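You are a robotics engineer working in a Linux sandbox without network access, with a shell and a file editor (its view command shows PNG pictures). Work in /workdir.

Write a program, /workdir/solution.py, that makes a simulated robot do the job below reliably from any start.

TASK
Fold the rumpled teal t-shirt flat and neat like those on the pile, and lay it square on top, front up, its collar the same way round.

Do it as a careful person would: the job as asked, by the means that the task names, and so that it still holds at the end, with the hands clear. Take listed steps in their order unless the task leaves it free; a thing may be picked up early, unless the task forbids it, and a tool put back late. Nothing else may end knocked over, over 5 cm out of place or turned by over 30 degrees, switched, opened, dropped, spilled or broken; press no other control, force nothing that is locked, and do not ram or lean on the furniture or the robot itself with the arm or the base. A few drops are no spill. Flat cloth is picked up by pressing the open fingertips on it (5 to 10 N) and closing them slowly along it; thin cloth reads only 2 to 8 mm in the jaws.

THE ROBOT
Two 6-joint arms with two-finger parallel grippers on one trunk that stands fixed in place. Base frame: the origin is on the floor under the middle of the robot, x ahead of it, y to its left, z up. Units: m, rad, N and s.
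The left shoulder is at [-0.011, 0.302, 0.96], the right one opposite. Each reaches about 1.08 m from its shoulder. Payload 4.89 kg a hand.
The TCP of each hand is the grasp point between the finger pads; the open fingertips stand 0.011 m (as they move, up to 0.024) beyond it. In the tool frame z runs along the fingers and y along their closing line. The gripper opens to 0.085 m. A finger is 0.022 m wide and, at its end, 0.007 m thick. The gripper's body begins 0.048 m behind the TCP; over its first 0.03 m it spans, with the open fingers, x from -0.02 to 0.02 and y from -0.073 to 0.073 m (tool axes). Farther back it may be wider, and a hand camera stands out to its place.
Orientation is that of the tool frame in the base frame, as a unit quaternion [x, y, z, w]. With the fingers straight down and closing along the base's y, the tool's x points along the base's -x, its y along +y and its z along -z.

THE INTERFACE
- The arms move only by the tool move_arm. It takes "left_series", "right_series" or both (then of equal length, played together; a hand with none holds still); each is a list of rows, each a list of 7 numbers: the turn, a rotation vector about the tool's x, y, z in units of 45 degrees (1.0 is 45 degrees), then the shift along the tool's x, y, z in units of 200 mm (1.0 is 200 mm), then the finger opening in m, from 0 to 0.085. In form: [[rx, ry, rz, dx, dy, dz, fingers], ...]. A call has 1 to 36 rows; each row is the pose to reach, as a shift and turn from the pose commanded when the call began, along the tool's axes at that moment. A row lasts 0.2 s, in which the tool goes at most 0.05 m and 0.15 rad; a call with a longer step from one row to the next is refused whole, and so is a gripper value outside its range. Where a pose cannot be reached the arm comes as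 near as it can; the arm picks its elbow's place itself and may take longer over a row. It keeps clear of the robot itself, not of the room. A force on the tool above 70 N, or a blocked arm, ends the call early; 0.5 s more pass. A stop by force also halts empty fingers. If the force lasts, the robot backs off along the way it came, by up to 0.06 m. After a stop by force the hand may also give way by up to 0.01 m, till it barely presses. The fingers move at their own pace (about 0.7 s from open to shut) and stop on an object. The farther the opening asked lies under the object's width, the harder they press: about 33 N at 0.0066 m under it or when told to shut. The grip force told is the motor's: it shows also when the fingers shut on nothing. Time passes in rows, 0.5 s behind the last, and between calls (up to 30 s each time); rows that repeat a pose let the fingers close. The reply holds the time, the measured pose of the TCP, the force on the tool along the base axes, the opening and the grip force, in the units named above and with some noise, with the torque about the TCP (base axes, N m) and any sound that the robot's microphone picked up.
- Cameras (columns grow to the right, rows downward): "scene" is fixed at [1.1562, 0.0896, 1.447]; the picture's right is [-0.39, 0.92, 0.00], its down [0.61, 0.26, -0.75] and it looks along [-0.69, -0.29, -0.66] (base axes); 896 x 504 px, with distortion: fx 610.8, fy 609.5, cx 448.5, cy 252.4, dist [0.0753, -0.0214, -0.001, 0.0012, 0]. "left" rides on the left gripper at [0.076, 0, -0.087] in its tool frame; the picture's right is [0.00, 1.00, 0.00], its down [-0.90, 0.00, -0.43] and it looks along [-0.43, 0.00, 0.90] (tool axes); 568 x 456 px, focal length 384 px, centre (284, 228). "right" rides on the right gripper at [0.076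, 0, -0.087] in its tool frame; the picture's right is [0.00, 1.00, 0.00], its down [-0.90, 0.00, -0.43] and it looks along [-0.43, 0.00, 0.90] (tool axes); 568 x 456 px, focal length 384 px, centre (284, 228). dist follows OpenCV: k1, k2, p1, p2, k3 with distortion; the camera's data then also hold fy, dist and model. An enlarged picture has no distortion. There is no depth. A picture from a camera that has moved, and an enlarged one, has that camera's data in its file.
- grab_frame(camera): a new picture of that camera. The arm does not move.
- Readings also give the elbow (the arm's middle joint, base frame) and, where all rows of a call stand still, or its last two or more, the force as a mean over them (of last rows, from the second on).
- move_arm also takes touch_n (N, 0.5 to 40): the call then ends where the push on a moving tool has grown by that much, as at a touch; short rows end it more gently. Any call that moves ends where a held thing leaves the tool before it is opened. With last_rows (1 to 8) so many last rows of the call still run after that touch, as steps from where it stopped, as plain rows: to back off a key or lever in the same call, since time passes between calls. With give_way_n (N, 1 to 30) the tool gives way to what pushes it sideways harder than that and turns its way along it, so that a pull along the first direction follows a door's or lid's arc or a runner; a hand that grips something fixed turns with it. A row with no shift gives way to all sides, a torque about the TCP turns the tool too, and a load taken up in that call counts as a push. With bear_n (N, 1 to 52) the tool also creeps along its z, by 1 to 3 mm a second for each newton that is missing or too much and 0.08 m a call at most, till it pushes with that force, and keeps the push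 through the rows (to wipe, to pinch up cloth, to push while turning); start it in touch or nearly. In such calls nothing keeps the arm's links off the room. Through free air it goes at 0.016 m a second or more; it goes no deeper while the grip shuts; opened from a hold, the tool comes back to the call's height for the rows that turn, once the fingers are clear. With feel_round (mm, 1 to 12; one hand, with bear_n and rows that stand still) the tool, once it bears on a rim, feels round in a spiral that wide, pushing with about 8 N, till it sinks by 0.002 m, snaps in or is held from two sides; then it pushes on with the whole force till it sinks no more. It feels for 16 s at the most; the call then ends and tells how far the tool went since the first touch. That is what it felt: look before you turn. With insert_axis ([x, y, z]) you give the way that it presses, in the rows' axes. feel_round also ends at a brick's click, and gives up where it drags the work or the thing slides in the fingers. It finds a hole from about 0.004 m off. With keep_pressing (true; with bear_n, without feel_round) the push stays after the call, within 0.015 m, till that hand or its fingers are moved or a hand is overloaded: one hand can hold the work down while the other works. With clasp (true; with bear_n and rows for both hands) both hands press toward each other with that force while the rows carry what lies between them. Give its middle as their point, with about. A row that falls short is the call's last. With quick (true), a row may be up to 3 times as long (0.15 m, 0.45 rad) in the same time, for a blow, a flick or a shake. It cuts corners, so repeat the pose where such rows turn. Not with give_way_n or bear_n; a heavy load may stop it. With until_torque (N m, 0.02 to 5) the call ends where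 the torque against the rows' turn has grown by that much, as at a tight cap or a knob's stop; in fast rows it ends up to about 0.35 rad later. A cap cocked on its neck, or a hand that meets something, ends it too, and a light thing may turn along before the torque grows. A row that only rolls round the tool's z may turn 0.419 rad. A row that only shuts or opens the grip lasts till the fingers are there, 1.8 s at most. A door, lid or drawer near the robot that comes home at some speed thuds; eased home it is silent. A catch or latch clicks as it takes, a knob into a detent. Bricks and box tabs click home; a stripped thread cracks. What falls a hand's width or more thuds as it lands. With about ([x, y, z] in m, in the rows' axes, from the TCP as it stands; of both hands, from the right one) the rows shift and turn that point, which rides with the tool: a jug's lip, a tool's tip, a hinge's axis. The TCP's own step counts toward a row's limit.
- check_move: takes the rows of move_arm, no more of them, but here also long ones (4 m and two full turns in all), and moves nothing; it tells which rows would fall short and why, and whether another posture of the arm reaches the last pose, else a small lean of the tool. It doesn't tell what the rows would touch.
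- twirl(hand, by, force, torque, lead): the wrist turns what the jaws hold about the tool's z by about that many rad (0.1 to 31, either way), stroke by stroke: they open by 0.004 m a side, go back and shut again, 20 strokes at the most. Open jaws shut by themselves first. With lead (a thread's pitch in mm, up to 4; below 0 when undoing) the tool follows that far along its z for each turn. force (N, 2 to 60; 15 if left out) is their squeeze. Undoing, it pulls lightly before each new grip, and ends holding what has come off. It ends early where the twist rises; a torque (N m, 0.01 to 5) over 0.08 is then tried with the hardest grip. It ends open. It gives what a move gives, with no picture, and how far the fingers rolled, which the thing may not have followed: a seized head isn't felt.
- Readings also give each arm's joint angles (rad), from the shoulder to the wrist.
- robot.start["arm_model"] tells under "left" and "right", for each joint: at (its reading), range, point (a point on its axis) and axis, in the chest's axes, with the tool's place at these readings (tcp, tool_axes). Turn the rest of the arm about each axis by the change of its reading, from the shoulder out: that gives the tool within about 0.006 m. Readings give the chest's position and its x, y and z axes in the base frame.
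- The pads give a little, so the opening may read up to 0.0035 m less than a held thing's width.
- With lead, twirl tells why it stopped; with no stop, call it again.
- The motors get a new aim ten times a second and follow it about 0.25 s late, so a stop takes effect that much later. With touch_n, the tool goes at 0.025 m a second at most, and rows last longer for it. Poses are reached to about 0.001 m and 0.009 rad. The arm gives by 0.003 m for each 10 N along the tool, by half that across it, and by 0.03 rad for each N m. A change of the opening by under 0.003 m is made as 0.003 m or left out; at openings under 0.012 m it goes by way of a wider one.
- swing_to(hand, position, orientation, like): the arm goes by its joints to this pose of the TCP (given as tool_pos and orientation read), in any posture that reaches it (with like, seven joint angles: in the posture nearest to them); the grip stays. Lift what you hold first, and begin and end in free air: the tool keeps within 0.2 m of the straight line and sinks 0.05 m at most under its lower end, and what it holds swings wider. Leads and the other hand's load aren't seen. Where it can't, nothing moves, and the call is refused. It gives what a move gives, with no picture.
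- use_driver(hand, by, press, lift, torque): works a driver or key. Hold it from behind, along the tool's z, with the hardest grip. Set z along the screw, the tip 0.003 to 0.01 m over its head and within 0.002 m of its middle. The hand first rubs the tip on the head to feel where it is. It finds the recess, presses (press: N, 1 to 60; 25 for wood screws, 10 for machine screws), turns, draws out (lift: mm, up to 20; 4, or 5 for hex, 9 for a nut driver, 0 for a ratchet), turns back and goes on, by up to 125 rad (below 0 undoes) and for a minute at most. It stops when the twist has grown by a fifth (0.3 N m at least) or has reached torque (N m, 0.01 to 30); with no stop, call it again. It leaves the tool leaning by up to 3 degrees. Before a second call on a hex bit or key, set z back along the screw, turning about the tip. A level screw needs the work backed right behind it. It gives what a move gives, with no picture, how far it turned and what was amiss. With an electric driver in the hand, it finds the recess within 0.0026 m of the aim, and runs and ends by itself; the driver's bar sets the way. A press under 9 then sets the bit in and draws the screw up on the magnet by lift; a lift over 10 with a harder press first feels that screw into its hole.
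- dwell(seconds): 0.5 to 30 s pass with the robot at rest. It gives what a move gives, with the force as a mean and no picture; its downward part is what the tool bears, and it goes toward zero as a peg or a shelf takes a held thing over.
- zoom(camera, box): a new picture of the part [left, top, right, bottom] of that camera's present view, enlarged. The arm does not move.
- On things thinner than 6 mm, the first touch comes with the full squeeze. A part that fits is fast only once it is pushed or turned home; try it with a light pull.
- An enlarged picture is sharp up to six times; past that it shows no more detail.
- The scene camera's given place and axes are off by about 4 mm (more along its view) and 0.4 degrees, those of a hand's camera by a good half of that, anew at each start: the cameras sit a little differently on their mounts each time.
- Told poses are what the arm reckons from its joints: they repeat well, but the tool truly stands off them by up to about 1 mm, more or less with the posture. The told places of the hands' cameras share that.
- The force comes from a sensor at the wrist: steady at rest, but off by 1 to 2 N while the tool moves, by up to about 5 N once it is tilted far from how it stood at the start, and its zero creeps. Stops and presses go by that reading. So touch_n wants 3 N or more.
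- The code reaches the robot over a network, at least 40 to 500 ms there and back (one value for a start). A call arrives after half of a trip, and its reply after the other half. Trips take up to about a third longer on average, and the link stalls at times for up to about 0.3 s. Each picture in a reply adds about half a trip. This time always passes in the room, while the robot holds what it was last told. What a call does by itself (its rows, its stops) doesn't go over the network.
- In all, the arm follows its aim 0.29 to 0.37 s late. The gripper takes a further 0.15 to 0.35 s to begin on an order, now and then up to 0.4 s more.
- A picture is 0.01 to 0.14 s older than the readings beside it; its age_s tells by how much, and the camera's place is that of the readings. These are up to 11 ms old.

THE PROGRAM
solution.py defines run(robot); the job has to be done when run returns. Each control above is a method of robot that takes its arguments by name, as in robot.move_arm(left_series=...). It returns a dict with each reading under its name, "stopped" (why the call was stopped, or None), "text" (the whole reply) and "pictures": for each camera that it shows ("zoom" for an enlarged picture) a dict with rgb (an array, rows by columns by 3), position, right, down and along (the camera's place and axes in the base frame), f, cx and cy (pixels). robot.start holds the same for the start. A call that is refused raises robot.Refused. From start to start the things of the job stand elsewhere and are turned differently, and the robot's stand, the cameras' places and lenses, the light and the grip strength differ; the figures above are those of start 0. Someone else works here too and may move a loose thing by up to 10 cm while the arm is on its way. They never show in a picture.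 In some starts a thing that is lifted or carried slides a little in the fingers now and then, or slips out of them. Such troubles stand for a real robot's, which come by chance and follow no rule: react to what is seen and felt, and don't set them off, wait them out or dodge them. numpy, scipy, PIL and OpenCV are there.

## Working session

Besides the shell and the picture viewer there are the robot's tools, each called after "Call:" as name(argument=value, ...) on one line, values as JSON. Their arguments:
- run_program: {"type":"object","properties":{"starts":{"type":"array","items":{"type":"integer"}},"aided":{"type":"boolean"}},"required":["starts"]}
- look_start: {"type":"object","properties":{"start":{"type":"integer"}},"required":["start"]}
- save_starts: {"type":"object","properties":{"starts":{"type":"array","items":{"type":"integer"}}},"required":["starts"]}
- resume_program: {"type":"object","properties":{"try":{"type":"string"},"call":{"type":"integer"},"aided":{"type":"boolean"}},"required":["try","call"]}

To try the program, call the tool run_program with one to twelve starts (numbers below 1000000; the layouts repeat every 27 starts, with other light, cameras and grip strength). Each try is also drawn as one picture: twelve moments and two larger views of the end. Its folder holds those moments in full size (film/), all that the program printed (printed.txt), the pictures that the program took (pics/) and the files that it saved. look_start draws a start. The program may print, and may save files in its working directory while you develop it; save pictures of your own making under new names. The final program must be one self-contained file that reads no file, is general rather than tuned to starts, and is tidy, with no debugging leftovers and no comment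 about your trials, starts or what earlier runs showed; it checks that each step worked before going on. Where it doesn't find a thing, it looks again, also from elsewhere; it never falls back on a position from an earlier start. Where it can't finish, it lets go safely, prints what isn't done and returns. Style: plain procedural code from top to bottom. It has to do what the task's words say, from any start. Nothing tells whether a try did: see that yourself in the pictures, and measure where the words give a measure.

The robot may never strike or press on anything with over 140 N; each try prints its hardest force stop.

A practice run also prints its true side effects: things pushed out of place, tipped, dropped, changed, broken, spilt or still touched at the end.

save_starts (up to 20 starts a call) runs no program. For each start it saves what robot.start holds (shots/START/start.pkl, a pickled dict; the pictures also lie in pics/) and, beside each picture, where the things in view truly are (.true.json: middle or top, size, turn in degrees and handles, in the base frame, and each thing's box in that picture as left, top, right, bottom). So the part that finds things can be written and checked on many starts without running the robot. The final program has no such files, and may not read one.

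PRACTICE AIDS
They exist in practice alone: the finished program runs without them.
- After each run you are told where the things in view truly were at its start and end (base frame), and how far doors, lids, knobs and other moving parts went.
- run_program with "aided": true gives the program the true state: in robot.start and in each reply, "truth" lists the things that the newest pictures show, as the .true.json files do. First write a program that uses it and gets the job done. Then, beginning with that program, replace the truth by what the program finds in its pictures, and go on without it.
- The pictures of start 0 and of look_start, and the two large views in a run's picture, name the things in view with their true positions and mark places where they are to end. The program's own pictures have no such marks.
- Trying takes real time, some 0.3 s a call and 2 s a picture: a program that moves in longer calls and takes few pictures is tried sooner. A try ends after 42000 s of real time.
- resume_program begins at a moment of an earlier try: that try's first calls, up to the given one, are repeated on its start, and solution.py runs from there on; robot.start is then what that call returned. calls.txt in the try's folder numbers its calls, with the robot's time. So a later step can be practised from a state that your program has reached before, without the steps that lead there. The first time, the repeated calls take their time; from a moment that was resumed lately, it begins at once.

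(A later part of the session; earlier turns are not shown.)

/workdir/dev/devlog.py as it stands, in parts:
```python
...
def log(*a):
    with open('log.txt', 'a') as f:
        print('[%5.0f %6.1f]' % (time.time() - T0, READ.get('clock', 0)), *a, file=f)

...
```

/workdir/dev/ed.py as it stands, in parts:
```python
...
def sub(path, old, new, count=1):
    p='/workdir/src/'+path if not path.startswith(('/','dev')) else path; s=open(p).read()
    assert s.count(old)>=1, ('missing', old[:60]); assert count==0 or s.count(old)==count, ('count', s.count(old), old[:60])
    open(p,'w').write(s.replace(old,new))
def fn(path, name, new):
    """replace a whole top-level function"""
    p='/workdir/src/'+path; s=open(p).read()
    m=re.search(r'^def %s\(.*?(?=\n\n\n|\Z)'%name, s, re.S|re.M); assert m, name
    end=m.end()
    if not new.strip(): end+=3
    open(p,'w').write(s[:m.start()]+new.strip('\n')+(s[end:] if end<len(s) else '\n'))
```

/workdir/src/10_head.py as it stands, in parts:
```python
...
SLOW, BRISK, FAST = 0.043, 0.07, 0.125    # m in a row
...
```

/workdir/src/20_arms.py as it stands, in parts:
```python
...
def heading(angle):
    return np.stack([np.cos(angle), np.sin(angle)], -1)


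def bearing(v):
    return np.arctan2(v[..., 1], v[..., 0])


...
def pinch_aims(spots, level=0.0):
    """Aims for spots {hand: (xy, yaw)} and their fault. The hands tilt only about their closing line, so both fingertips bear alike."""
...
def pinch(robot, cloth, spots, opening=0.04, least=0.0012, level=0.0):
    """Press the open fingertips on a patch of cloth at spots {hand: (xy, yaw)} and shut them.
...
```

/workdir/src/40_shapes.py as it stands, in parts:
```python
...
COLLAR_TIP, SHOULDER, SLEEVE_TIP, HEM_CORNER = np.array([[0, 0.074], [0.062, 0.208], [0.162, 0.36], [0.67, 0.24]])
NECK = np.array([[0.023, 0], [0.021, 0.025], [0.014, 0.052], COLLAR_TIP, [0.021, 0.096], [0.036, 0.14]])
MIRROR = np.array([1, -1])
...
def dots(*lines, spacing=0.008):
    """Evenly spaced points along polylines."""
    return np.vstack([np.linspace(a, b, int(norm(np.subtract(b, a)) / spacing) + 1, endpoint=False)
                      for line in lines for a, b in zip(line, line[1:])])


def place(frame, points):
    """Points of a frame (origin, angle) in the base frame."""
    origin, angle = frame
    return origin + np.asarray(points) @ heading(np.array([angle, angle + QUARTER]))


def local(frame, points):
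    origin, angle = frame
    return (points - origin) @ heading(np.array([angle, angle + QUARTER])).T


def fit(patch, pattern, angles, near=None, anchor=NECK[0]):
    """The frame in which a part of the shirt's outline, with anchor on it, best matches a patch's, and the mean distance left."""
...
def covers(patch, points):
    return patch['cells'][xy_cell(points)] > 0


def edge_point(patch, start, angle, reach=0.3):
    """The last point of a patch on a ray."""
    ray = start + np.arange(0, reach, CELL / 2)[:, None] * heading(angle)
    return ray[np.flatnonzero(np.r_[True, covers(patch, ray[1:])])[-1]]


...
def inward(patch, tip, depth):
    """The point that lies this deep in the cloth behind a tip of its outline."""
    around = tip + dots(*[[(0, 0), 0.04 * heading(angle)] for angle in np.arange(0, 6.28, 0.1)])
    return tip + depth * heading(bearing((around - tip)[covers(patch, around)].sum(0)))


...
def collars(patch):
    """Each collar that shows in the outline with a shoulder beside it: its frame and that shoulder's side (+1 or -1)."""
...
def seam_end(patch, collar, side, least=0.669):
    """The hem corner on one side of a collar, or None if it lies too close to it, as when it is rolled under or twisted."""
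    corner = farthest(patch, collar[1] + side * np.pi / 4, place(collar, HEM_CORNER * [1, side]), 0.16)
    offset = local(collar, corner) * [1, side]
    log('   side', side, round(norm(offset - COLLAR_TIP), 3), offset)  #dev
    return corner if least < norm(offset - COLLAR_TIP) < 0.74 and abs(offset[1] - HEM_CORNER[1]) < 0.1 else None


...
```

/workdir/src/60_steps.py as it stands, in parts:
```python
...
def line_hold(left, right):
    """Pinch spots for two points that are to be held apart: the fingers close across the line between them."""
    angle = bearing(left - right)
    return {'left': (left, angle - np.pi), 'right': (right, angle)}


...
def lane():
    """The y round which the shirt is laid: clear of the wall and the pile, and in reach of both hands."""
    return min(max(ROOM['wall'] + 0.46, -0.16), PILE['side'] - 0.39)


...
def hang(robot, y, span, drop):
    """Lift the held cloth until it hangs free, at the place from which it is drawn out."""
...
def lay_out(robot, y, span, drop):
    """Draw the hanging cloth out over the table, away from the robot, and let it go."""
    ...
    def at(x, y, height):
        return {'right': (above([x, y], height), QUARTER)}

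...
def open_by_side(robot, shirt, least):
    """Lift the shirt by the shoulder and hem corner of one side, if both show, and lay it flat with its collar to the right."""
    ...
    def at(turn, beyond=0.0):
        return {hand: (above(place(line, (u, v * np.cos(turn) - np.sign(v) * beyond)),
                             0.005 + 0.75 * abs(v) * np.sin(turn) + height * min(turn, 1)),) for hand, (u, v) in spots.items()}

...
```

```bash
cd /workdir && cat src/30_sight.py src/40_shapes.py
```

```text
# ---------------------------------------------------------------- sight

CELL = 0.002
MAP_X, MAP_Y = np.arange(0.05, 1.45, CELL), np.arange(-0.9, 0.9, CELL)


def cell_xy(cells):
    return np.asarray(cells) * CELL + [MAP_X[0], MAP_Y[0]]


def xy_cell(xy):
    cells = np.rint((np.asarray(xy) - [MAP_X[0], MAP_Y[0]]) / CELL).astype(int)
    return tuple(np.moveaxis(np.clip(cells, 0, [len(MAP_X) - 1, len(MAP_Y) - 1]), -1, 0))


def disc(radius):
    size = 2 * round(radius / CELL) + 1
    return cv2.getStructuringElement(cv2.MORPH_ELLIPSE, (size, size))


def shoot(robot, hand):
    reply = robot.grab_frame(camera=hand)
    if hand == 'right': log_truth(reply, hand)  #dev
    return reply['pictures'][hand]


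def develop(shot, hand):
    """Add to a hand camera's picture what is teal in it and what the open fingers leave in sight."""
    rgb = cv2.GaussianBlur(shot['rgb'].astype(np.float32), (0, 0), 0.8)
    excess = rgb[..., 1] - rgb[..., 0]
    teal = (excess > 0.19 * (rgb[..., 1] + rgb[..., 0])) & (excess > 8)
    rows, columns = np.indices(teal.shape)
    clear = (rows < shot['cy'] + 0.1 * shot['f']) | (abs(columns - shot['cx']) < 0.31 * shot['f'])
    centre = np.array([shot['cx'], shot['cy']]) - 0.5 + SQUINT[hand]
    frame = np.array([shot['right'], shot['down'], shot['along']])
    lens = np.array([[shot['f'], 0, centre[0]], [0, shot['f'], centre[1]], [0, 0, 1]])
    return {'rgb': rgb, 'teal': teal & clear, 'clear': clear, 'eye': np.array(shot['position']), 'matrix': lens @ frame}


def on_level(view, layer, z):
    """A layer of a view, drawn on the map as if all of it lay at height z."""
    warp = view['matrix'] @ np.column_stack([[CELL, 0, 0], [0, CELL, 0], [MAP_X[0], MAP_Y[0], z] - view['eye']])[:, [1, 0, 2]]
    return cv2.warpPerspective(view[layer].astype(np.float32), warp, (len(MAP_Y), len(MAP_X)),
                               flags=cv2.INTER_LINEAR | cv2.WARP_INVERSE_MAP)


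def patches(views, z, left_end=1.0):
    """The teal patches on the map, largest first, with the holes that a print makes and the outline that is cut from view."""
    teal = sum((on_level(view, 'teal', z) > 0.45).astype(np.uint8) for view in views)
    seen = sum((on_level(view, 'clear', z) > 0.55).astype(np.uint8) for view in views)
    mask = cv2.morphologyEx(((teal > 0) & (teal >= seen) & (MAP_Y < left_end)).astype(np.uint8), cv2.MORPH_OPEN, disc(0.002))
    unseen = cv2.dilate((seen == 0).astype(np.uint8), disc(0.004))
    found = []
    for contour in cv2.findContours(mask, cv2.RETR_EXTERNAL, cv2.CHAIN_APPROX_NONE)[0]:
        area = cv2.contourArea(contour) * CELL ** 2
        if area > 0.008:
            cells = cv2.drawContours(np.zeros_like(mask), [contour], 0, 1, -1)
            rim = contour[:, 0, ::-1]
            found.append({'cells': cells, 'area': area, 'outline': cell_xy(rim), 'middle': middle_of(cells),
                          'print': cv2.morphologyEx(cells & ~mask, cv2.MORPH_OPEN, disc(0.006)),
                          'cut': unseen[tuple(rim.T)].sum() * CELL})
    return sorted(found, key=lambda patch: -patch['area'])


def middle_of(cells):
    moments = cv2.moments(cells, True)
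    return cell_xy([moments['m01'] / moments['m00'], moments['m10'] / moments['m00']])


def squint_between(one, other, z):
    """A camera's pointing error in pixels, from two views straight down from one spot, half a turn apart."""
    both = (on_level(one, 'clear', z) > 0.9) & (on_level(other, 'clear', z) > 0.9)
    first, second = (cv2.GaussianBlur(on_level(view, 'teal', z), (0, 0), 2) for view in (one, other))
    rim = np.argwhere((cv2.erode(both.astype(np.uint8), np.ones((31, 31))) > 0) & (abs(first - 0.5) < 0.45))[::3]
    if len(rim) < 100:
        return None
    shift = np.zeros(2)
    for grid in square_grid(12, 2), square_grid(1.5, 0.25):
        there = ndimage.map_coordinates(second, (rim + (shift + grid)[:, None]).T, order=1)
        misfit = abs(there.T - first[tuple(rim.T)]).mean(1)
        shift = shift + grid[np.argmin(misfit)]
    if misfit.min() > 0.08:
        return None
    below = [0, 0, z - other['eye'][2]]
    seen, meant = other['matrix'] @ (below + np.r_[shift * CELL / 2, 0]), other['matrix'] @ below
    return seen[:2] / seen[2] - meant[:2] / meant[2]


def first_seam(colour, start, direction):
    """Going from a row of a colour map, the first row where the colour changes all along it."""
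    change = np.ma.masked_invalid(colour[4:] - colour[:-4])
    seam = np.pad(abs(np.ma.median(change, 1)).max(1).filled(0) * (change[..., 0].count(1) > 8), 2)[start::direction]
    first = np.argmax(seam > min(0.06, 0.8 * seam.max()))
    return start + direction * (first + np.argmax(seam[first:first + 4]))


def table_bounds(view, inside):
    """Where the table's plain top ends, going out from a point on it: the near edge, the back and the right side."""
    view['bare'] = view['clear'] & (cv2.dilate(view['teal'].astype(np.uint8), np.ones((25, 25))) == 0)
    colour = np.log(on_level(view, 'rgb', ROOM['top']) + 10)
    colour[on_level(view, 'bare', ROOM['top']) < 0.99] = np.nan
    row, column = xy_cell(inside)
    near, far = (first_seam(colour[:, column - 40:column + 200:4], row, direction) for direction in (-1, 1))
    side = first_seam(colour[near + 10:far - 10:4].swapaxes(0, 1), column, -1)
    return {'edge': MAP_X[near], 'back': MAP_X[far], 'wall': MAP_Y[side]}


# ---------------------------------------------------------------- shapes

# Half the outline of the spread shirt: (toward the hem, to the side) from the middle between the collar's tips.
COLLAR_TIP, SHOULDER, SLEEVE_TIP, HEM_CORNER = np.array([[0, 0.074], [0.062, 0.208], [0.162, 0.36], [0.67, 0.24]])
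NECK = np.array([[0.023, 0], [0.021, 0.025], [0.014, 0.052], COLLAR_TIP, [0.021, 0.096], [0.036, 0.14]])
MIRROR = np.array([1, -1])
ALL_ROUND = np.arange(-np.pi, np.pi, 0.08)


def dots(*lines, spacing=0.008):
    """Evenly spaced points along polylines."""
    return np.vstack([np.linspace(a, b, int(norm(np.subtract(b, a)) / spacing) + 1, endpoint=False)
                      for line in lines for a, b in zip(line, line[1:])])


def place(frame, points):
    """Points of a frame (origin, angle) in the base frame."""
    origin, angle = frame
    return origin + np.asarray(points) @ heading(np.array([angle, angle + QUARTER]))


def local(frame, points):
    origin, angle = frame
    return (points - origin) @ heading(np.array([angle, angle + QUARTER])).T


def fit(patch, pattern, angles, near=None, anchor=NECK[0]):
    """The frame in which a part of the shirt's outline, with anchor on it, best matches a patch's, and the mean distance left."""
    rim = np.ones_like(patch['cells'])
    rim[xy_cell(patch['outline'])] = 0
    distance = np.minimum(cv2.distanceTransform(rim, cv2.DIST_L2, 5) * CELL, 0.02)
    inner = pattern[::4] + 0.03 * heading(bearing((0.33, 0) - pattern[::4]))
    tips = patch['outline'][::2]
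    if near is not None:
        tips = tips[np.argsort(norm(tips - near, axis=1))[:24]]

    def best_at(angle, tips):
        origins = tips - place((0, angle), anchor)
        misfits = distance[xy_cell(origins[:, None] + place((0, angle), pattern))].mean(1)
        misfits += 0.01 * (1 - covers(patch, origins[:, None] + place((0, angle), inner)).mean(1))
        return (origins[np.argmin(misfits)], angle), misfits.min()

    rough = sorted((best_at(angle, tips) for angle in angles), key=lambda trial: trial[1])[:8]
    return min((best_at(frame[1] + turn, place(frame, anchor) + square_grid(0.008, 0.002))
                for frame, _ in rough for turn in np.linspace(-0.05, 0.05, 9)), key=lambda trial: trial[1])


def covers(patch, points):
    return patch['cells'][xy_cell(points)] > 0


def edge_point(patch, start, angle, reach=0.3):
    """The last point of a patch on a ray."""
    ray = start + np.arange(0, reach, CELL / 2)[:, None] * heading(angle)
    return ray[np.flatnonzero(np.r_[True, covers(patch, ray[1:])])[-1]]


def farthest(patch, angle, near=None, radius=0.08):
    """The point of the outline, or of its part round near, that lies farthest in a direction."""
    points = patch['outline']
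    if near is not None:
        apart = norm(points - near, axis=1)
        points = points[apart <= max(radius, apart.min())]
    return points[np.argmax(points @ heading(angle))]


def inward(patch, tip, depth):
    """The point that lies this deep in the cloth behind a tip of its outline."""
    around = tip + dots(*[[(0, 0), 0.04 * heading(angle)] for angle in np.arange(0, 6.28, 0.1)])
    return tip + depth * heading(bearing((around - tip)[covers(patch, around)].sum(0)))


def loose_ends(patch):
    """The narrow parts that stick out of a heap, largest first, each as its tip, its direction and its length."""
    body = cv2.morphologyEx(patch['cells'], cv2.MORPH_OPEN, disc(0.032))
    away = cv2.distanceTransform(1 - body, cv2.DIST_L2, 5) * patch['cells'] * CELL
    count, labels = cv2.connectedComponents((away > 0.003).astype(np.uint8))
    ends = []
    for label in np.argsort(-np.bincount(labels.ravel())[1:])[:4] + 1:
        cells = np.argwhere(labels == label)
        far = away[tuple(cells.T)]
        if len(cells) * CELL ** 2 > 1.5e-4:
            tip = cell_xy(cells[far > far.max() - 0.004].mean(0))
            ends.append((tip, bearing(tip - inward(patch, tip, 1)), far.max()))
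    return ends


def oblong(patch, angle):
    """The rectangle round a patch, turned nearest to angle: its frame, its length and width, and how full it is."""
    turned = np.radians(cv2.minAreaRect(patch['outline'].astype(np.float32))[2])
    angle += wrap(turned - angle, QUARTER)
    points = local((0, angle), patch['outline'])
    size = np.ptp(points, axis=0) + CELL
    return (place((0, angle), (points.min(0) + points.max(0)) / 2), angle), size, patch['area'] / size.prod()


def edge_line(patch, frame, stations, side):
    """A frame along the straight line that best follows a patch's edge on one side (+1 or -1) of a frame's first axis."""
    points = local(frame, np.array([edge_point(patch, place(frame, (u, 0)), frame[1] + side * QUARTER) for u in stations]))
    slope, offset = np.polyfit(*points.T, 1)
    return place(frame, (0, offset)), frame[1] + np.arctan(slope)


def shows_print(patch):
    return patch['print'].sum() * CELL ** 2 > 0.001


def collars(patch):
    """Each collar that shows in the outline with a shoulder beside it: its frame and that shoulder's side (+1 or -1)."""
    pattern = dots(NECK[:4] * MIRROR, NECK, [NECK[-1], SHOULDER])
    found = []
    for side in 1, -1:
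        collar, misfit = fit(patch, pattern * [1, side], ALL_ROUND)
        log('   collar', side, collar[0], round(collar[1], 2), round(misfit, 4))  #dev
        if misfit < 0.0032 and covers(patch, place(collar, [(0.1, 0), (0.25, 0.1 * side)])).all():
            found.append((collar, side))
    return found


def seam_end(patch, collar, side, least=0.669):
    """The hem corner on one side of a collar, or None if it lies too close to it, as when it is rolled under or twisted."""
    corner = farthest(patch, collar[1] + side * np.pi / 4, place(collar, HEM_CORNER * [1, side]), 0.16)
    offset = local(collar, corner) * [1, side]
    log('   side', side, round(norm(offset - COLLAR_TIP), 3), offset)  #dev
    return corner if least < norm(offset - COLLAR_TIP) < 0.74 and abs(offset[1] - HEM_CORNER[1]) < 0.1 else None


def sleeve_tip(patch):
    """The corner nearest to the robot that has short edges on both sides, as the tip of a sleeve has."""
    corners = cv2.approxPolyDP(patch['outline'].astype(np.float32), 0.008, True)[:, 0]
    before, after = corners - np.roll(corners, 1, 0), np.roll(corners, -1, 0) - corners
    blunt = wrap(bearing(after) - bearing(before)) < 0.6
    broad = np.maximum(norm(before, axis=1), norm(after, axis=1)) > 0.2
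    return corners[np.argmin(corners[:, 0] + blunt + 0.3 * broad)]


def spread_hem(patch):
    """The left corner of a hem that lies spread out toward the robot, or None."""
    left, right = (farthest(patch, side * 1.5 * QUARTER) for side in (1, -1))
    hem, out = np.linspace(left, right, 12)[2:-2], 0.035 * heading(bearing(left - right) + QUARTER)
    straight = covers(patch, hem - out / 2).all() and not covers(patch, hem + out).any()
    return left if straight and abs(norm(left - right) - 0.46) < 0.06 else None


def near_half(patch):
    """The frames of body and collar if the shirt lies collar to the right with its near half spread out, else None."""
    pattern = dots(NECK, [NECK[-1], SHOULDER], [(0.33, 0.247), HEM_CORNER, (0.67, -0.08)], spacing=0.015)
    body, misfit = fit(patch, pattern, QUARTER + np.arange(-0.36, 0.37, 0.04))
    collar, collar_misfit = fit(patch, dots(NECK[:3] * MIRROR, NECK, [NECK[-1], (0.047, 0.172)]),
                                body[1] + np.arange(-0.2, 0.21, 0.05), place(body, NECK[0]))
    filled = covers(patch, place(body, square_grid(1, 0.2) * [0.27, 0.14] + [0.36, 0.06])).mean()
    if misfit < 0.0125: log('   near half', round(body[1], 2), round(misfit, 4), round(collar_misfit, 4), round(filled, 2))  #dev
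    spread = misfit < 0.0105 and collar_misfit < 0.005 and filled > 0.96
    return (body, collar) if spread and seam_end(patch, (collar[0], body[1]), 1) is not None else None
```

```bash
cd /workdir && cat src/50_room.py
```

```text
# ---------------------------------------------------------------- table and pile

def glance(robot, aims):
    """Take the open hands to aims and return what their cameras show."""
    GRIP.update(dict.fromkeys(aims, WIDE))
    low = [hand for hand in aims if fingertip(hand)[2] < ROOM['top'] + 0.1]
    carry(robot, *([raise_hands(aims, 0.13)] if low else []), aims, pace=FAST, settle=1)
    return {hand: shoot(robot, hand) for hand in aims}


def looks_folded(patch):
    size, filled = oblong(patch, 0)[1:]
    return shows_print(patch) and filled > 0.8 and size.min() > 0.18


def find_things(robot):
    """Rough patches of the pile and of the rumpled shirt, and the pictures in which they were found."""
    for x, left_y, right_y in (0.4, 0.42, -0.22), (0.55, 0.25, -0.15), (0.3, 0.6, -0.3):
        shots = glance(robot, {'left': viewpoint([x, left_y, ROOM['top'] + 0.72], 0.2),
                               'right': viewpoint([x, right_y, ROOM['top'] + 0.72], 0.2)})
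        piles = [patch for patch in patches([develop(shots['left'], 'left')], ROOM['top']) if looks_folded(patch)]
        heaps = [patch for patch in patches([develop(shots['right'], 'right')], ROOM['top'])
                 if piles and norm(patch['middle'] - piles[0]['middle']) > 0.25]
        if heaps:
            return piles[0], heaps[0], shots
    raise Trouble('the shirt and the pile were not both found')


def print_height(views):
    """The level at which two views agree on where the pile's print is."""
    rays = []
    for view in views:
        marks = [patch for patch in patches([view], ROOM['top']) if shows_print(patch)]
        if not marks:
            raise Trouble('the pile was lost from sight')
        rays.append(above(middle_of(max(marks, key=lambda patch: patch['print'].sum())['print']), 0) - view['eye'])
    reach = np.linalg.lstsq(np.column_stack([rays[0], -rays[1]]), views[1]['eye'] - views[0]['eye'], rcond=None)[0]
    if norm(views[0]['eye'] + reach[0] * rays[0] - views[1]['eye'] - reach[1] * rays[1]) > 0.012:
        raise Trouble('the pile moved while it was measured')
    return views[0]['eye'][2] + reach[0] * rays[0][2]


def feel_height(robot, spot, start):
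    """The level at which the shut left fingers meet something at a spot, creeping down from the level start."""
    GRIP['left'] = 0.0
    carry(robot, *[{'left': (np.r_[spot, start + rise], 0)} for rise in (0.08, 0.015, 0)], pace=FAST, settle=1)
    if not play(robot, plan([{'left': (np.r_[spot, start - 0.08], 0)}]), 0.0025, touch_n=3.5):
        raise Trouble('nothing was felt under the hand')
    level = fingertip('left')[2] - 0.002
    carry(robot, {'left': (np.r_[spot, level + 0.1], 0)}, pace=FAST)
    return level


def measure_room(robot):
    """True the hand cameras, measure the heights of pile and table and find the table's edges."""
    SQUINT.update(dict.fromkeys(SIDE, np.zeros(2)))
    ROOM.update(top=READ['chest position'][2] - 0.2, wall=-0.6, back=MAP_X[-1])
    pile, heap, first = find_things(robot)
    x, y = pile['middle']
    eyes = {'left': above([np.clip(x - 0.18, 0.52, 0.62), y - 0.13], 0.6), 'right': above([np.clip(x - 0.18, 0.52, 0.62), -0.2], 0.6)}
    turned = [glance(robot, {hand: viewpoint(eye, 0, yaw) for hand, eye in eyes.items()}) for yaw in (QUARTER, -QUARTER)]
    for hand in SIDE:
        squint = squint_between(*[develop(shots[hand], hand) for shots in turned], ROOM['top'])
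        if squint is not None and norm(squint) < 7:
            SQUINT[hand] = squint
    seen_top = print_height([develop(shots['left'], 'left') for shots in (first, turned[1])])
    log('squint', SQUINT, 'pile top', seen_top)  #dev

    nearer = np.clip(x - 0.15, 0.38, 0.54)
    overview = glance(robot, {'left': (above([x, y], 0.25), 0),
                              'right': viewpoint(above([nearer, -0.27], 0.7), np.arctan2(x + 0.12 - nearer, 0.7))})['right']
    ROOM['top'] = seen_top - 0.12
    pile_top = feel_height(robot, [x, y], seen_top + 0.027)
    bare = [max(x - 0.05, 0.5), (pile['outline'][:, 1].min() + heap['outline'][:, 1].max()) / 2]
    ROOM['top'] = feel_height(robot, bare, pile_top - 0.015)
    ROOM.update(table_bounds(develop(overview, 'right'), heap['middle']))
    PILE.update(height=pile_top - ROOM['top'], middle=pile['middle'], side=pile['outline'][:, 1].min())
    log('room', {k: round(v, 3) for k, v in ROOM.items()}, round(PILE['height'], 4))  #dev


def look_at_shirt(robot, height=0.004):
    """The shirt's patch as both hand cameras see it from above, taking its rim to be this high."""
    x = min(ROOM['edge'] + 0.14, 0.56)
    pitch = np.arctan2(ROOM['edge'] + 0.33 - x, 0.68)
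    views, found = [], []
    for aside in 0, 0.08, -0.08:
        shots = glance(robot, {hand: viewpoint(above([x, ROOM['wall'] + 0.49 + 0.218 * side + aside], 0.68), pitch)
                               for hand, side in SIDE.items()})
        views += [develop(shot, hand) for hand, shot in shots.items()]
        for patch in patches(views, ROOM['top'] + height):
            if patch['outline'][:, 1].max() > PILE['side'] + 0.1 and patch['outline'][:, 1].min() > PILE['side'] - 0.13:
                PILE['side'] = patch['outline'][:, 1].min()
        found = [patch for patch in patches(views, ROOM['top'] + height, PILE['side'] - 0.005) if patch['area'] > 0.02]
        if found and found[0]['cut'] < 0.01:
            break
    if not found:
        raise Trouble('the shirt is not on the table')
    log('look', round(found[0]['area'], 3), 'cut', round(found[0]['cut'], 2), len(views), 'print', round(found[0]['print'].sum() * 0.04))  #dev
    save_map(views, found[0])  #dev
    return found[0]


def look_at_pile(robot, height):
    """The patch of the pile and what lies on it, as the left camera sees it, taking its rim to be this high."""
    middle = PILE['middle']
    for rise in 0.58, 0.6, 0.68:
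        x = np.clip(middle[0] - 0.03, 0.42, 1.22 - rise)
        shot = glance(robot, {'left': viewpoint(above([x, middle[1]], rise), np.arctan2(middle[0] + 0.02 - x, rise))})['left']
        found = [patch for patch in patches([develop(shot, 'left')], ROOM['top'] + height) if patch['area'] > 0.04]
        if found:
            patch = min(found, key=lambda patch: norm(patch['middle'] - middle))
            middle = patch['middle']
            if patch['cut'] < 0.02:
                save_map([develop(shot, 'left')], patch, height)  #dev
                return patch
    raise Trouble('the pile is not in full view')


def measure_pile(robot):
    patch = look_at_pile(robot, PILE['height'] - 0.004)
    collar = fit(patch, dots(NECK[:5] * MIRROR, NECK[:5]), ALL_ROUND)[0]
    (middle, facing), size, _ = oblong(patch, bearing(collar[0] - patch['middle']))
    if not looks_folded(patch):
        raise Trouble('something covers the pile')
    log('pile', middle, round(facing, 3), size)  #dev
    mark = middle_of(patch['print'])
    if 'size' not in PILE:
        PILE.update(size=size, print=local((middle, facing), mark))
    PILE.update(middle=mark - place((0, facing), PILE['print']), facing=facing, side=patch['outline'][:, 1].min())
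    log('   top shirt', PILE['middle'] - middle)  #dev


def survey(robot):
    for tries_left in 2, 1, 0:
        try:
            measure_room(robot)
            return measure_pile(robot)
        except Trouble as trouble:
            log('TROUBLE', trouble)  #dev
            if not tries_left:
                raise
            print('Looking again:', trouble)


def push_pile(robot, distance, tilt):
    """Slide the pile to the left (or, below 0, to the right) with the open left fingers low on its side."""
    way = np.sign(distance)
    facing = PILE.setdefault('home', (PILE['middle'], PILE['facing']))[1]
    onward = heading(facing + way * QUARTER)

    def at(advance, height):
        spot = PILE['middle'] + (advance - PILE['size'][1] / 2 - 0.008) * onward
        return {'left': (above(spot, height), facing - way * QUARTER, tilt * onward)}

    GRIP['left'] = WIDE
    carry(robot, at(-0.05, 0.12), at(-0.04, 0.02), at(-0.035, 0), pace=FAST)
    carry(robot, at(-0.01, 0), at(0.005, 0), at(abs(distance) - 0.01, 0), at(abs(distance), 0), at(abs(distance), 0),
          at(abs(distance) - 0.04, 0), at(abs(distance) - 0.06, 0.11))
    PILE['middle'] = PILE['middle'] + abs(distance) * onward
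    PILE['side'] += distance


def return_pile(robot):
    """If the pile has been slid aside, slide it back until it is seen in its place."""
    if 'home' not in PILE:
        return
    for _ in range(3):
        push_pile(robot, -local(PILE['home'], PILE['middle'])[1], 0.3)
        patch = look_at_pile(robot, PILE['height'])
        (middle, facing), _, _ = oblong(patch, PILE['facing'])
        PILE.update(middle=middle, facing=facing, side=patch['outline'][:, 1].min())
        log('   back', middle - PILE['home'][0], round(facing - PILE['home'][1], 3))  #dev
        if abs(local(PILE['home'], middle)[1]) < 0.025:
            del PILE['home']
            return
    del PILE['home']
    raise Trouble('the pile did not slide back to its place')
```

```bash
cd /workdir && head -c 28000 src/60_steps.py
```

```text
# ---------------------------------------------------------------- spreading the shirt

def line_hold(left, right):
    """Pinch spots for two points that are to be held apart: the fingers close across the line between them."""
    angle = bearing(left - right)
    return {'left': (left, angle - np.pi), 'right': (right, angle)}


def abreast(x, y, span, height):
    return {hand: (above([x, y + side * span / 2], height), -side * QUARTER) for hand, side in SIDE.items()}


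def lane():
    """The y round which the shirt is laid: clear of the wall and the pile, and in reach of both hands."""
    return min(max(ROOM['wall'] + 0.46, -0.16), PILE['side'] - 0.39)


def far_line(drop):
    """The x up to which cloth that hangs this low is drawn onto the table."""
    return min(max(ROOM['edge'], 0.25) + drop + 0.04, ROOM['back'] - 0.075, 1.055)


def hang(robot, y, span, drop):
    """Lift the held cloth until it hangs free, at the place from which it is drawn out."""
    x = max(far_line(drop) - drop - 0.08, 0.24)
    here = (fingertip('left') + fingertip('right')) / 2
    apart = norm(fingertip('left') - fingertip('right'))
    carry(robot, raise_hands(SIDE, 0.025), raise_hands(SIDE, 0.09),
          abreast(0.6 * here[0] + 0.4 * x, (here[1] + y) / 2, min(span, (apart + span) / 2), 0.65 * drop),
          abreast(x + 0.03, y, span, drop), abreast(x, y, span, drop + 0.03), pace=BRISK, settle=1)
    check_hold(SIDE)


def lay_out(robot, y, span, drop):
    """Draw the hanging cloth out over the table, away from the robot, and let it go."""
    start, end = fingertip('left')[0], far_line(drop)
    low = 0.014 + 0.08 * max(end - 0.92, 0)
    carry(robot, abreast(start + 0.02, y, span, drop - 0.06), abreast(end - 0.25, y, span, 0.21),
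          abreast(end - 0.06, y, span, 0.05), abreast(end, y, span, low))
    set_fingers(robot, SIDE, 0.035)


def tension():
    return (READ['right_force'][1] - READ['left_force'][1]) / 2


def stretch_out(robot):
    """Lift the shirt by the two ends that are held, draw them apart until it is taut and lay it out."""
    span = 0.42
    hang(robot, lane(), span, 0.56)
    x = fingertip('left')[0]
    for wider in 0.51, 0.6, 0.66, 0.69, 0.71:
        if tension() > 2.5:
            break
        span = wider
        carry(robot, abreast(x, lane(), span, 0.55))
    log('   span', span, tension())  #dev
    lay_out(robot, lane(), span - 0.02 * (tension() > 4), 0.48)


def open_heap(robot, heap):
    """Take the heap by the largest end that sticks out toward the robot and by the next one to it."""
    for _ in range(3):
        eye = above([max(heap['outline'][:, 0].min() - 0.06, 0.3), heap['middle'][1]], 0.4)
        view = develop(glance(robot, {'right': viewpoint(eye, 0.35)})['right'], 'right')
        found = patches([view], ROOM['top'] + 0.008, PILE['side'] - 0.02)
        if not found:
            raise Trouble('the shirt has moved')
        moved = abs(found[0]['outline'][:, 0].min() - heap['outline'][:, 0].min()) + abs(found[0]['middle'][1] - heap['middle'][1])
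        heap = found[0]
        if moved < 0.06:
            break
    save_map([view], heap)  #dev
    ends = [end for end in loose_ends(heap) if end[0][0] < heap['outline'][:, 0].min() + 0.12]
    others = [end for end in ends if abs(end[0][1] - ends[0][0][1]) > 0.07]
    if not others:
        return False
    pair = sorted([ends[0], min(others, key=lambda end: norm(end[0] - ends[0][0]))], key=lambda end: -end[0][1])
    pinch(robot, heap, {hand: (tip - min(0.36 * length, 0.014) * heading(angle), wrap(angle, np.pi) - SIDE[hand] * QUARTER)
                        for hand, (tip, angle, length) in zip(SIDE, pair)})
    stretch_out(robot)
    return True


def take_near(robot, cloth, tip):
    """Pinch the cloth with the right hand, as near to a point of its outline as that hand gets."""
    for depth in 0.015, 0.04, 0.08, 0.14, 0.2:
        spot = inward(cloth, tip, depth) if depth < 0.05 else tip + depth * heading(bearing(cloth['middle'] - tip))
        for yaw in QUARTER, 0, -QUARTER:
            if covers(cloth, spot) and spot[0] > ROOM['edge'] + 0.03 and pinch_aims({'right': (spot, yaw)})[1] < 0.005:
                return pinch(robot, cloth, {'right': (spot, yaw)})
    raise Trouble('the shirt lies out of reach')


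def take_tail(robot):
    """Hang the shirt from the right hand, trail it aside and pinch the corner that hung lowest with the left."""
    x, first, last = max(ROOM['edge'] + 0.15, 0.52), PILE['side'] - 0.17, ROOM['wall'] + 0.14

    def at(x, y, height):
        return {'right': (above([x, y], height), QUARTER)}

    carry(robot, raise_hands(['right'], 0.03), raise_hands(['right'], 0.2), at(0.48, first - 0.2, 0.6), at(0.45, first - 0.1, 0.86),
          pace=BRISK, settle=4)
    carry(robot, at(x, first, 0.7), at(x, first - 0.2, 0.42), at(x, last, 0.36), pace=BRISK)
    check_hold(['right'])
    view = develop(glance(robot, {'left': viewpoint(above([x - 0.08, last + 0.4], 0.58), 0.32)})['left'], 'left')
    found = patches([view], ROOM['top'] + 0.004, PILE['side'] - 0.01)
    if not found:
        raise Trouble('the end of the shirt was not seen')
    save_map([view], found[0])  #dev
    pinch(robot, found[0], {'left': (inward(found[0], farthest(found[0], QUARTER), 0.016), -QUARTER)})


def open_by_sleeve(robot, shirt):
    """Lay the shirt out by a sleeve and by what hangs lowest from it: a hem corner, or the other sleeve, which spreads the hem."""
    park(robot, 'left')
    take_near(robot, shirt, sleeve_tip(shirt))
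    take_tail(robot)
    stretch_out(robot)


def open_by_hem(robot, shirt):
    """If the hem lies spread, lay the shirt out by its left corner and the sleeve across from it."""
    corner = spread_hem(shirt)
    if corner is None:
        return False
    spot = np.maximum(inward(shirt, corner, 0.018), [ROOM['edge'] + 0.035, -np.inf])
    pinch(robot, shirt, {'left': (spot, -QUARTER), 'right': (inward(shirt, farthest(shirt, -1), 0.02), QUARTER)})
    stretch_out(robot)
    return True


def open_by_side(robot, shirt, least):
    """Lift the shirt by the shoulder and hem corner of one side, if both show, and lay it flat with its collar to the right."""
    for collar, side in collars(shirt):
        shoulder = edge_point(shirt, place(collar, (0.13, 0.17 * side)), collar[1] + side * 2.68, 0.14)
        corner = seam_end(shirt, collar, side, least)
        if np.sin(collar[1]) > 0 and corner is not None and norm(local(collar, shoulder) - SHOULDER * [1, side]) < 0.05:
            pinch(robot, shirt, line_hold(inward(shirt, corner, 0.018), inward(shirt, shoulder, 0.016)))
            hang(robot, lane() + 0.03, 0.588, 0.56)
            lay_out(robot, lane() + 0.03, 0.588, 0.56)
            return True
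    return False


# ---------------------------------------------------------------- folding

def strip_width():
    """How wide the shirt is folded: under the pile's width, since its side folds fill out when it is carried."""
    return PILE['size'][1] - 0.041


def lay_by_line(robot, shirt, hem, shoulder, angle):
    """Lift the shirt by both ends of a fold line and lay it out again with that fold along its far side."""
    pinch(robot, shirt, line_hold(hem - 0.026 * heading(angle), shoulder + 0.018 * heading(angle)), opening=0.05, least=0.003)
    span = norm(fingertip('left') - fingertip('right')) + max(0.636 - norm(hem - shoulder), 0) + 0.006
    hang(robot, lane() + 0.018, span, 0.5)
    lay_out(robot, lane() + 0.018, span, 0.5)


def turn_over(robot, shirt):
    """Lift the spread shirt along its near fold line and lay it face down; that side falls onto its back."""
    flat = near_half(shirt)
    if not flat or not shows_print(shirt) or abs(local(flat[1], middle_of(shirt['print']))[1]) > 0.05:
        return False
    body, collar = flat
    half = strip_width() / 2
    side = max(local(body, edge_point(shirt, place(body, (u, 0)), body[1] + QUARTER))[1] for u in (0.54, 0.58, 0.62))
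    hem = edge_point(shirt, place(body, (0.5, side - HEM_CORNER[1] + half - 0.005)), body[1])
    shoulder = edge_point(shirt, place(collar, (0.15, half + 0.012)), collar[1] + np.pi)
    lay_by_line(robot, shirt, hem, shoulder, body[1])
    return True


def swing_over(robot, line, height, stroke, lead_in=()):
    """Carry the held points in an arc over a line (a frame) and let go. A stroke onward lays the pinched tips flat."""
    start = lead_in[-1] if lead_in else stance()
    spots = {hand: local(line, aim[0][:2]) for hand, aim in start.items()}

    def at(turn, beyond=0.0):
        return {hand: (above(place(line, (u, v * np.cos(turn) - np.sign(v) * beyond)),
                             0.005 + 0.75 * abs(v) * np.sin(turn) + height * min(turn, 1)),) for hand, (u, v) in spots.items()}

    carry(robot, *lead_in, *[at(turn) for turn in np.linspace(0, np.pi, 8)[1:]])
    set_fingers(robot, SIDE, 0.035)
    skim(robot, at(np.pi), at(np.pi, stroke))


def fold_near_side(robot, shirt):
    """Fold the near side and its sleeve onto the back, having drawn the shirt close enough for the next fold."""
    flat = near_half(shirt)
    if not flat or shows_print(shirt):
        return False
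    body, collar = flat
    far = edge_line(shirt, body, np.linspace(0.07, 0.6, 12), -1)
    half = local(far, collar[0])[1] - 0.005
    bulge = -local(far, shirt['outline'])[:, 1].min()
    log('   far edge', round(far[1], 3), 'half', round(half, 3), 'bulge', round(bulge, 3))  #dev
    if abs(half - strip_width() / 2) > 0.022 or abs(far[1] - body[1] - 0.015) > 0.09 or bulge > 0.025:
        return False
    width = strip_width() + 0.031 + np.clip(half - strip_width() / 2, -0.003, 0.003)
    line = place(far, (0, width)), far[1] - 0.04
    corner = farthest(shirt, body[1] + np.pi / 4, place(body, HEM_CORNER))
    on_table = {**shirt, 'outline': shirt['outline'][shirt['outline'][:, 0] > ROOM['edge'] + 0.02]}
    sleeve = farthest(on_table, body[1] + QUARTER + 0.4, place(collar, SLEEVE_TIP), 0.12)
    pinch(robot, shirt, {'left': (inward(shirt, corner, 0.018), -QUARTER), 'right': (inward(shirt, sleeve, 0.018), QUARTER)})
    pull = max(place(line, (0.33, 0))[0] - max(min(0.61, ROOM['back'] - 0.395), ROOM['edge'] + 0.04), 0)
    lead_in = []
    if pull > 0.02:
        lead_in = [{hand: (above(fingertip(hand) - [way, 0, 0], 0.02),) for hand in SIDE} for way in (0.01, pull + 0.003)]
        line = line[0] - [pull, 0], line[1]
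    swing_over(robot, line, 0.014, 0.025, lead_in)
    return True


def reopen(robot, shirt):
    """Lift a badly folded strip by its far fold, so that the near side falls open again."""
    (middle, angle), size, _ = oblong(shirt, QUARTER)
    if abs(size[0] - HEM_CORNER[0]) > 0.07 or shows_print(shirt):
        return False
    far = edge_line(shirt, (middle, angle), np.linspace(-0.27, 0.27, 12), -1)
    hem, shoulder = (edge_point(shirt, place(far, (0, 0.018)), far[1] + turn, 0.4) for turn in (0, np.pi))
    lay_by_line(robot, shirt, hem, shoulder, far[1])
    return True


def fold_in_half(robot, shirt):
    """Fold the hem end of the strip up toward the collar."""
    (middle, angle), size, filled = oblong(shirt, QUARTER)
    stations = np.linspace(-0.27, 0.27, 12)
    near, far = (edge_line(shirt, (middle, angle), stations, side) for side in (1, -1))
    width = norm(near[0] - far[0])
    log('   strip', middle, round(angle, 3), size, round(filled, 2), 'width', round(width, 3), 'taper', round(near[1] - far[1], 3))  #dev
    if abs(size[0] - HEM_CORNER[0]) > 0.05 or abs(width - strip_width() - 0.005) > 0.022 or size[1] > width + 0.05:
        return False
    axis = (near[0] + far[0]) / 2, (near[1] + far[1]) / 2
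    spots = {}
    for hand, side in SIDE.items():
        rim = edge_point(shirt, place(axis, (size[0] / 2 - 0.05, 0)), axis[1] + side * QUARTER)
        hem = edge_point(shirt, place((rim, axis[1]), (-0.05, -0.02 * side)), axis[1])
        spots[hand] = hem - 0.016 * heading(axis[1]), axis[1] - QUARTER
    pinch(robot, shirt, spots, least=0.003)
    collar_end = local(axis, shirt['outline'])[:, 0].min()
    length = (PILE['size'][0] + size[0] / 2) / 2
    swing_over(robot, (place(axis, (collar_end + length + 0.023, 0)), axis[1] - QUARTER), 0.022, 0.04)
    return True


# ---------------------------------------------------------------- stacking

def across(spot, height, angle, half, tilt=0.0):
    """Both hands, turned by angle, at half to either side of a spot: the right one lies toward angle."""
    return {hand: (above(spot - side * half * heading(angle), height), angle, tilt * heading(angle + QUARTER)) for hand, side in SIDE.items()}


def way_onto_pile(middle, half):
    """Waypoints that set the hanging packet's collar down at the pile's far edge and lay the rest toward the near one."""
    length = PILE['size'][0]
    way = [(length + 0.012, length + 0.045, 0), (length + 0.015, length - 0.02, 0), (0.52 * length, 0.57 * length, 0.2),
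           (0.065, 0.08, 0.4), (0.022, 0.022, 0.5), (-0.015, 0.028, 0.5)]
    return [across(middle + (along - length / 2) * heading(PILE['facing']), PILE['height'] + height, PILE['facing'] - QUARTER, half, tilt)
            for along, height, tilt in way]


def shift_needed(half, most):
    """How far to the right the pile had best be for both hands to lay the packet on it without strain."""
    shifts, costs = np.arange(0, max(most, 0) + 0.01, 0.04), []
    for shift in shifts:
        now, worst = stance(), 0
        for waypoint in way_onto_pile(PILE['middle'] + (shift - 0.04) * heading(PILE['facing'] - QUARTER), half):
            now, fault = choose_leans(waypoint, now)
            worst = max(worst, fault)
        backward = max(-0.2 - lean @ heading(PILE['facing']) for _, _, lean in now.values())
        costs.append(30 * worst + 2 * max(backward, 0) + shift)
    return shifts[np.argmin(costs)]


def stack(robot, shirt):
    """Lift the packet by the corners of its fold and lay it on the pile; that turns it front up."""
    (middle, angle), size, filled = oblong(shirt, QUARTER)
    log('   packet', middle, round(angle, 3), size, round(filled, 2))  #dev
    if abs(size - [PILE['size'][0], strip_width() + 0.02]).max() > 0.035 or filled < 0.76:
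        return False
    corners = {}
    for hand, side in SIDE.items():
        rim = edge_point(shirt, place((middle, angle), (size[0] / 2 - 0.035, 0)), angle + side * QUARTER)
        corners[hand] = edge_point(shirt, place((rim, angle), (-0.05, -0.018 * side)), angle) - 0.012 * heading(angle)
    half, fold = norm(corners['left'] - corners['right']) / 2 + 0.001, (corners['left'] + corners['right']) / 2
    measure_pile(robot)
    shift = shift_needed(half, PILE['side'] - shirt['outline'][:, 1].max() - 0.075)
    log('   shift', shift)  #dev
    if shift > 0:
        push_pile(robot, -shift - 0.01, 0.05)
        measure_pile(robot)
    pinch(robot, shirt, {hand: (spot, angle - QUARTER) for hand, spot in corners.items()}, opening=0.05, least=0.003)
    way = way_onto_pile(PILE['middle'] + 0.004 * heading(PILE['facing'] - QUARTER), half)
    high = size[0] + PILE['height'] + 0.05
    lift = [across(fold - back * heading(angle), height, angle - QUARTER, half) for back, height in ((0.012, 0.08), (0.12, 0.26), (0.17, 0.38))]
    start, end = fold - 0.17 * heading(angle), (way[0]['left'][0] + way[0]['right'][0])[:2] / 2
    turn = [across(start + k * (end - start), high, angle - QUARTER + k * (PILE['facing'] - angle), half) for k in (0.2, 0.4, 0.6, 0.8)]
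    carry(robot, *lift, *turn, way[0], settle=2)
    check_hold(SIDE)
    carry(robot, *way[1:-1])
    set_fingers(robot, SIDE, 0.035)
    upright = {hand: norm(lean - way[-1][hand][2]) for hand, (_, _, lean) in stance().items()}
    carry(robot, *[{hand: (tip + 0.022 * upright[hand] * UP, yaw, lean) for hand, (tip, yaw, lean) in aims.items()} for aims in way[-2:]])
    carry(robot, raise_hands(SIDE, 0.16), {'left': (above(fingertip('left'), 0.3), 0), 'right': (above([0.5, -0.2], 0.35), 0)}, pace=FAST)
    return True


def overhang(patch, side):
    """How far a patch stands out over one side of the pile at the most, and where along it."""
    along, aside = local((PILE['middle'], PILE['facing']), patch['outline']).T
    out = side * aside - PILE['size'][1] / 2
    return out.max(), along[out > out.max() - 0.004].mean()


def tuck_in(robot, side, along):
    """Nudge what stands out over one side of the pile back in, with the fingers just over the pile."""
    def at(out, rise):
        spot = place((PILE['middle'], PILE['facing']), (along, side * (PILE['size'][1] / 2 + out)))
        return {'left': (above(spot, PILE['height'] + rise), PILE['facing'] + side * QUARTER, 0.3 * heading(PILE['facing'] - side * QUARTER))}

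    GRIP['left'] = 0.045
    carry(robot, at(0.06, 0.1), at(0.06, 0.01), pace=FAST)
    skim(robot, at(0.052, -0.01), at(0.024, -0.006), at(0.018, 0.007), at(0.01, 0.007), at(-0.012, 0.007), at(-0.012, 0.007),
         at(0.01, 0.009), at(0.03, 0.02), at(0.04, 0.09))


def square_up(robot):
    """Tuck in the sides of the stacked shirt. Returns what is still wrong with it, or None."""
    for rounds_left in range(3, -1, -1):
        patch = look_at_pile(robot, PILE['height'] + 0.01)
        log('   stacked', *oblong(patch, PILE['facing'])[1:], profile(patch))  #dev
        if rounds_left == 3: dev_final(robot); park(robot, 'right')  #dev
        bulges = [(side, overhang(patch, side)[1]) for side in (1, -1) if overhang(patch, side)[0] > 0.008]
        if not bulges or not rounds_left:
            break
        for side, along in bulges:
            tuck_in(robot, side, along)
    frame = PILE['middle'], PILE['facing']
    points = local(frame, patch['outline'])
    if shows_print(patch): log('   print off', local(frame, middle_of(patch['print'])) - PILE['print'])  #dev
    if not shows_print(patch) or norm(local(frame, middle_of(patch['print'])) - PILE['print']) > 0.035:
        return 'the shirt does not lie like those under it'
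    if (abs(points) - PILE['size'] / 2).max() > 0.027 or (np.ptp(points, axis=0) - PILE['size']).max() > 0.032:
        return 'the shirt stands out over the pile'
    return None


def take_off(robot):
    """Lift the shirt off the pile and set it down on the table."""
    patch = look_at_pile(robot, PILE['height'] + 0.01)
    pinch(robot, patch, {'left': (PILE['middle'], 0)}, opening=0.05, level=PILE['height'] + 0.006)
    carry(robot, raise_hands(['left'], 0.3), {'left': (above([min(PILE['middle'][0], 0.7), PILE['middle'][1]], 0.65), 0)})
    check_hold(['left'])
    let_go(robot)


# ---------------------------------------------------------------- the job

def let_go(robot):
    """Lower whatever is still held onto the table, open the hands and take them clear."""
    held = [hand for hand in SIDE if holding(hand)]
    height = max([fingertip(hand)[2] - ROOM['top'] for hand in held], default=0)
    if height > 0.14:
        x, y = max(ROOM['edge'] + 0.2, 0.52), (ROOM['wall'] + PILE['side']) / 2
        play(robot, plan([raise_hands(SIDE, 0.2), abreast(x - 0.05, y, 0.3, min(height + 0.05, 0.6)), abreast(x + 0.08, y, 0.3, 0.3),
                          abreast(x + 0.12, y, 0.3, 0.09)]), BRISK)
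    set_fingers(robot, SIDE, 0.05)
    for _ in range(3):
        if not play(robot, plan([raise_hands(SIDE, 0.25)]), BRISK):
            return
        for hand, (tip, yaw, lean) in stance().items():
            play(robot, [{hand: (tip + np.r_[0.05 * heading(bearing(tip - fingertip(OTHER[hand]))), 0.03], yaw, lean)}])


def fold_and_stack(robot, untouched):
    """Look at the shirt and do the step that it is ready for, over and over, until it has been laid on the pile."""
    folds = flips = mishaps = 0
    for _ in range(DEV_ROUNDS):
        dev_checkpoint(folds, untouched)  #dev
        try:
            return_pile(robot)
            shirt = look_at_shirt(robot, (0.004, 0.005, 0.008, 0.011)[folds])
            if mishaps >= 2:
                folds = flips = 0
                open_by_sleeve(robot, shirt)
            elif folds >= 3 and stack(robot, shirt):
                return
            elif folds >= 2 and fold_in_half(robot, shirt):
                folds = 3
            elif folds >= 1 and fold_near_side(robot, shirt):
                folds = 2
            elif turn_over(robot, shirt) or folds >= 2 and reopen(robot, shirt):
                folds = 1
            elif flips < 3 and open_by_side(robot, shirt, 0.669 if flips or folds else 0.64):
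                folds, flips = 0, flips + 1
            else:
                folds = flips = 0
                if not (open_by_hem(robot, shirt) or untouched and open_heap(robot, shirt)):
                    open_by_sleeve(robot, shirt)
            mishaps, untouched = 0, False
        except (Trouble, robot.Refused) as trouble:
            log('TROUBLE', trouble)  #dev
            print('Trying again:', trouble)
            mishaps += 1
            if mishaps > 5:
                raise
            let_go(robot)
    raise Trouble('the shirt would not lie flat and folded')


def run(robot):
    READ.update(robot.start)
    AIMED.update({hand: pose(hand) for hand in SIDE})
    GRIP.update(dict.fromkeys(SIDE, WIDE))
    PILE.clear()
    try:
        survey(robot)
        for first in True, False:
            fold_and_stack(robot, first and DEV_HEAP)
            fault = square_up(robot)
            return_pile(robot)
            log('FAULT', fault)  #dev
            if not fault or not first:
                break
            take_off(robot)
    except (Trouble, robot.Refused) as trouble:
        fault = f'the shirt is not folded on the pile: {trouble}'
    try:
        let_go(robot)
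        return_pile(robot)
        dev_final(robot)  #dev
        for hand in SIDE:
            park(robot, hand)
    except (Trouble, robot.Refused) as trouble:
        print('Not tidied up:', trouble)
    log('END', fault)  #dev
    print(f'Not done: {fault}.' if fault else 'The shirt lies folded on the pile.')
```

```bash
cd /workdir && tail -c +28001 src/60_steps.py
```

```text
(no output)
```

```bash
cd /workdir && cat dev/ed.py dev/build.sh dev/final.sh && python3 - <<'EOF'
exec(open('dev/ed.py').read())
fn('src/40_shapes.py','collars','''def collars(patch):
    """Each collar that shows on the right of the outline with a shoulder beside it: its frame and that shoulder's side (+1 or -1)."""
    found = []
    for side, end, worst in (1, (SHOULDER + SLEEVE_TIP) / 2, 0.0042), (-1, SHOULDER, 0.0033):
        pattern = dots(NECK[:4] * MIRROR, NECK, [NECK[-1], SHOULDER, end])
        collar, misfit = fit(patch, pattern * [1, side], np.arange(0.3, 2.0, 0.08))
        log('   collar', side, collar[0], round(collar[1], 2), round(misfit, 4))  #dev
        if misfit < worst and covers(patch, place(collar, [(0.1, 0), (0.25, 0.1 * side)])).all():
            found.append((collar, side))
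    return found
''')
fn('src/60_steps.py','open_by_side','''def open_by_side(robot, shirt, least):
    """Lift the shirt by the shoulder and hem corner of one side, if both show, and lay it flat with its collar to the right."""
    for collar, side in collars(shirt):
        shoulder = edge_point(shirt, place(collar, (0.13, 0.17 * side)), collar[1] + side * 2.68, 0.14)
        corner = seam_end(shirt, collar, side, least)
        if corner is not None and norm(local(collar, shoulder) - SHOULDER * [1, side]) < 0.05:
            hem, shoulder = inward(shirt, corner, 0.018), inward(shirt, shoulder, 0.016)
            for short in 0, 0.015, 0.03, 0.05:
                spots = line_hold(hem + short * heading(bearing(shoulder - hem)), shoulder)
                if pinch_aims(spots)[1] < 0.02:
                    pinch(robot, shirt, spots)
                    hang(robot, lane() + 0.03, 0.588 - short, 0.56)
                    lay_out(robot, lane() + 0.03, 0.588 - short, 0.56)
                    return True
    return False
''')
sub('src/60_steps.py','''at(0.48, first - 0.2, 0.6), at(0.45, first - 0.1, 0.86),
          pace=BRISK, settle=4)''','''at(x - 0.04, first - 0.2, 0.6),
          at(x - 0.06, first - 0.15, 0.86), pace=BRISK, settle=4)''')
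EOF
grep -n "out of reach" runs/041*/log.txt | head; grep -n "^.*pinch" runs/040*/log.txt | awk '$NF>0.003' | head -20
```

```text
import re
def sub(path, old, new, count=1):
    p='/workdir/src/'+path if not path.startswith(('/','dev')) else path; s=open(p).read()
    assert s.count(old)>=1, ('missing', old[:60]); assert count==0 or s.count(old)==count, ('count', s.count(old), old[:60])
    open(p,'w').write(s.replace(old,new))
def fn(path, name, new):
    """replace a whole top-level function"""
    p='/workdir/src/'+path; s=open(p).read()
    m=re.search(r'^def %s\(.*?(?=\n\n\n|\Z)'%name, s, re.S|re.M); assert m, name
    end=m.end()
    if not new.strip(): end+=3
    open(p,'w').write(s[:m.start()]+new.strip('\n')+(s[end:] if end<len(s) else '\n'))
#!/bin/bash
cd /workdir; cat src/*.py dev/devlog.py > solution.py; [ -n "$1" ] && echo "$1" >> solution.py; python3 -m py_compile solution.py
#!/bin/bash
cd /workdir; cat src/*.py | grep -v '#dev$' | sed 's/DEV_ROUNDS/30/; s/ and DEV_HEAP//' > solution.py; python3 -m py_compile solution.py; python3 -m pyflakes solution.py 2>/dev/null; grep -n -i -e 'log(' -e dev_ -e save_map solution.py | grep -v np.log; wc -l solution.py
runs/041_start86/log.txt:113:[ 1591  173.3] TROUBLE the cloth lies out of reach
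runs/041_start86/log.txt:124:[ 1595  178.3] TROUBLE the cloth lies out of reachTraceback (most recent call last):
  File "<stdin>", line 2, in <module>
  File "<string>", line 8, in fn
FileNotFoundError: [Errno 2] No such file or directory: '/workdir/src/src/40_shapes.py'
```

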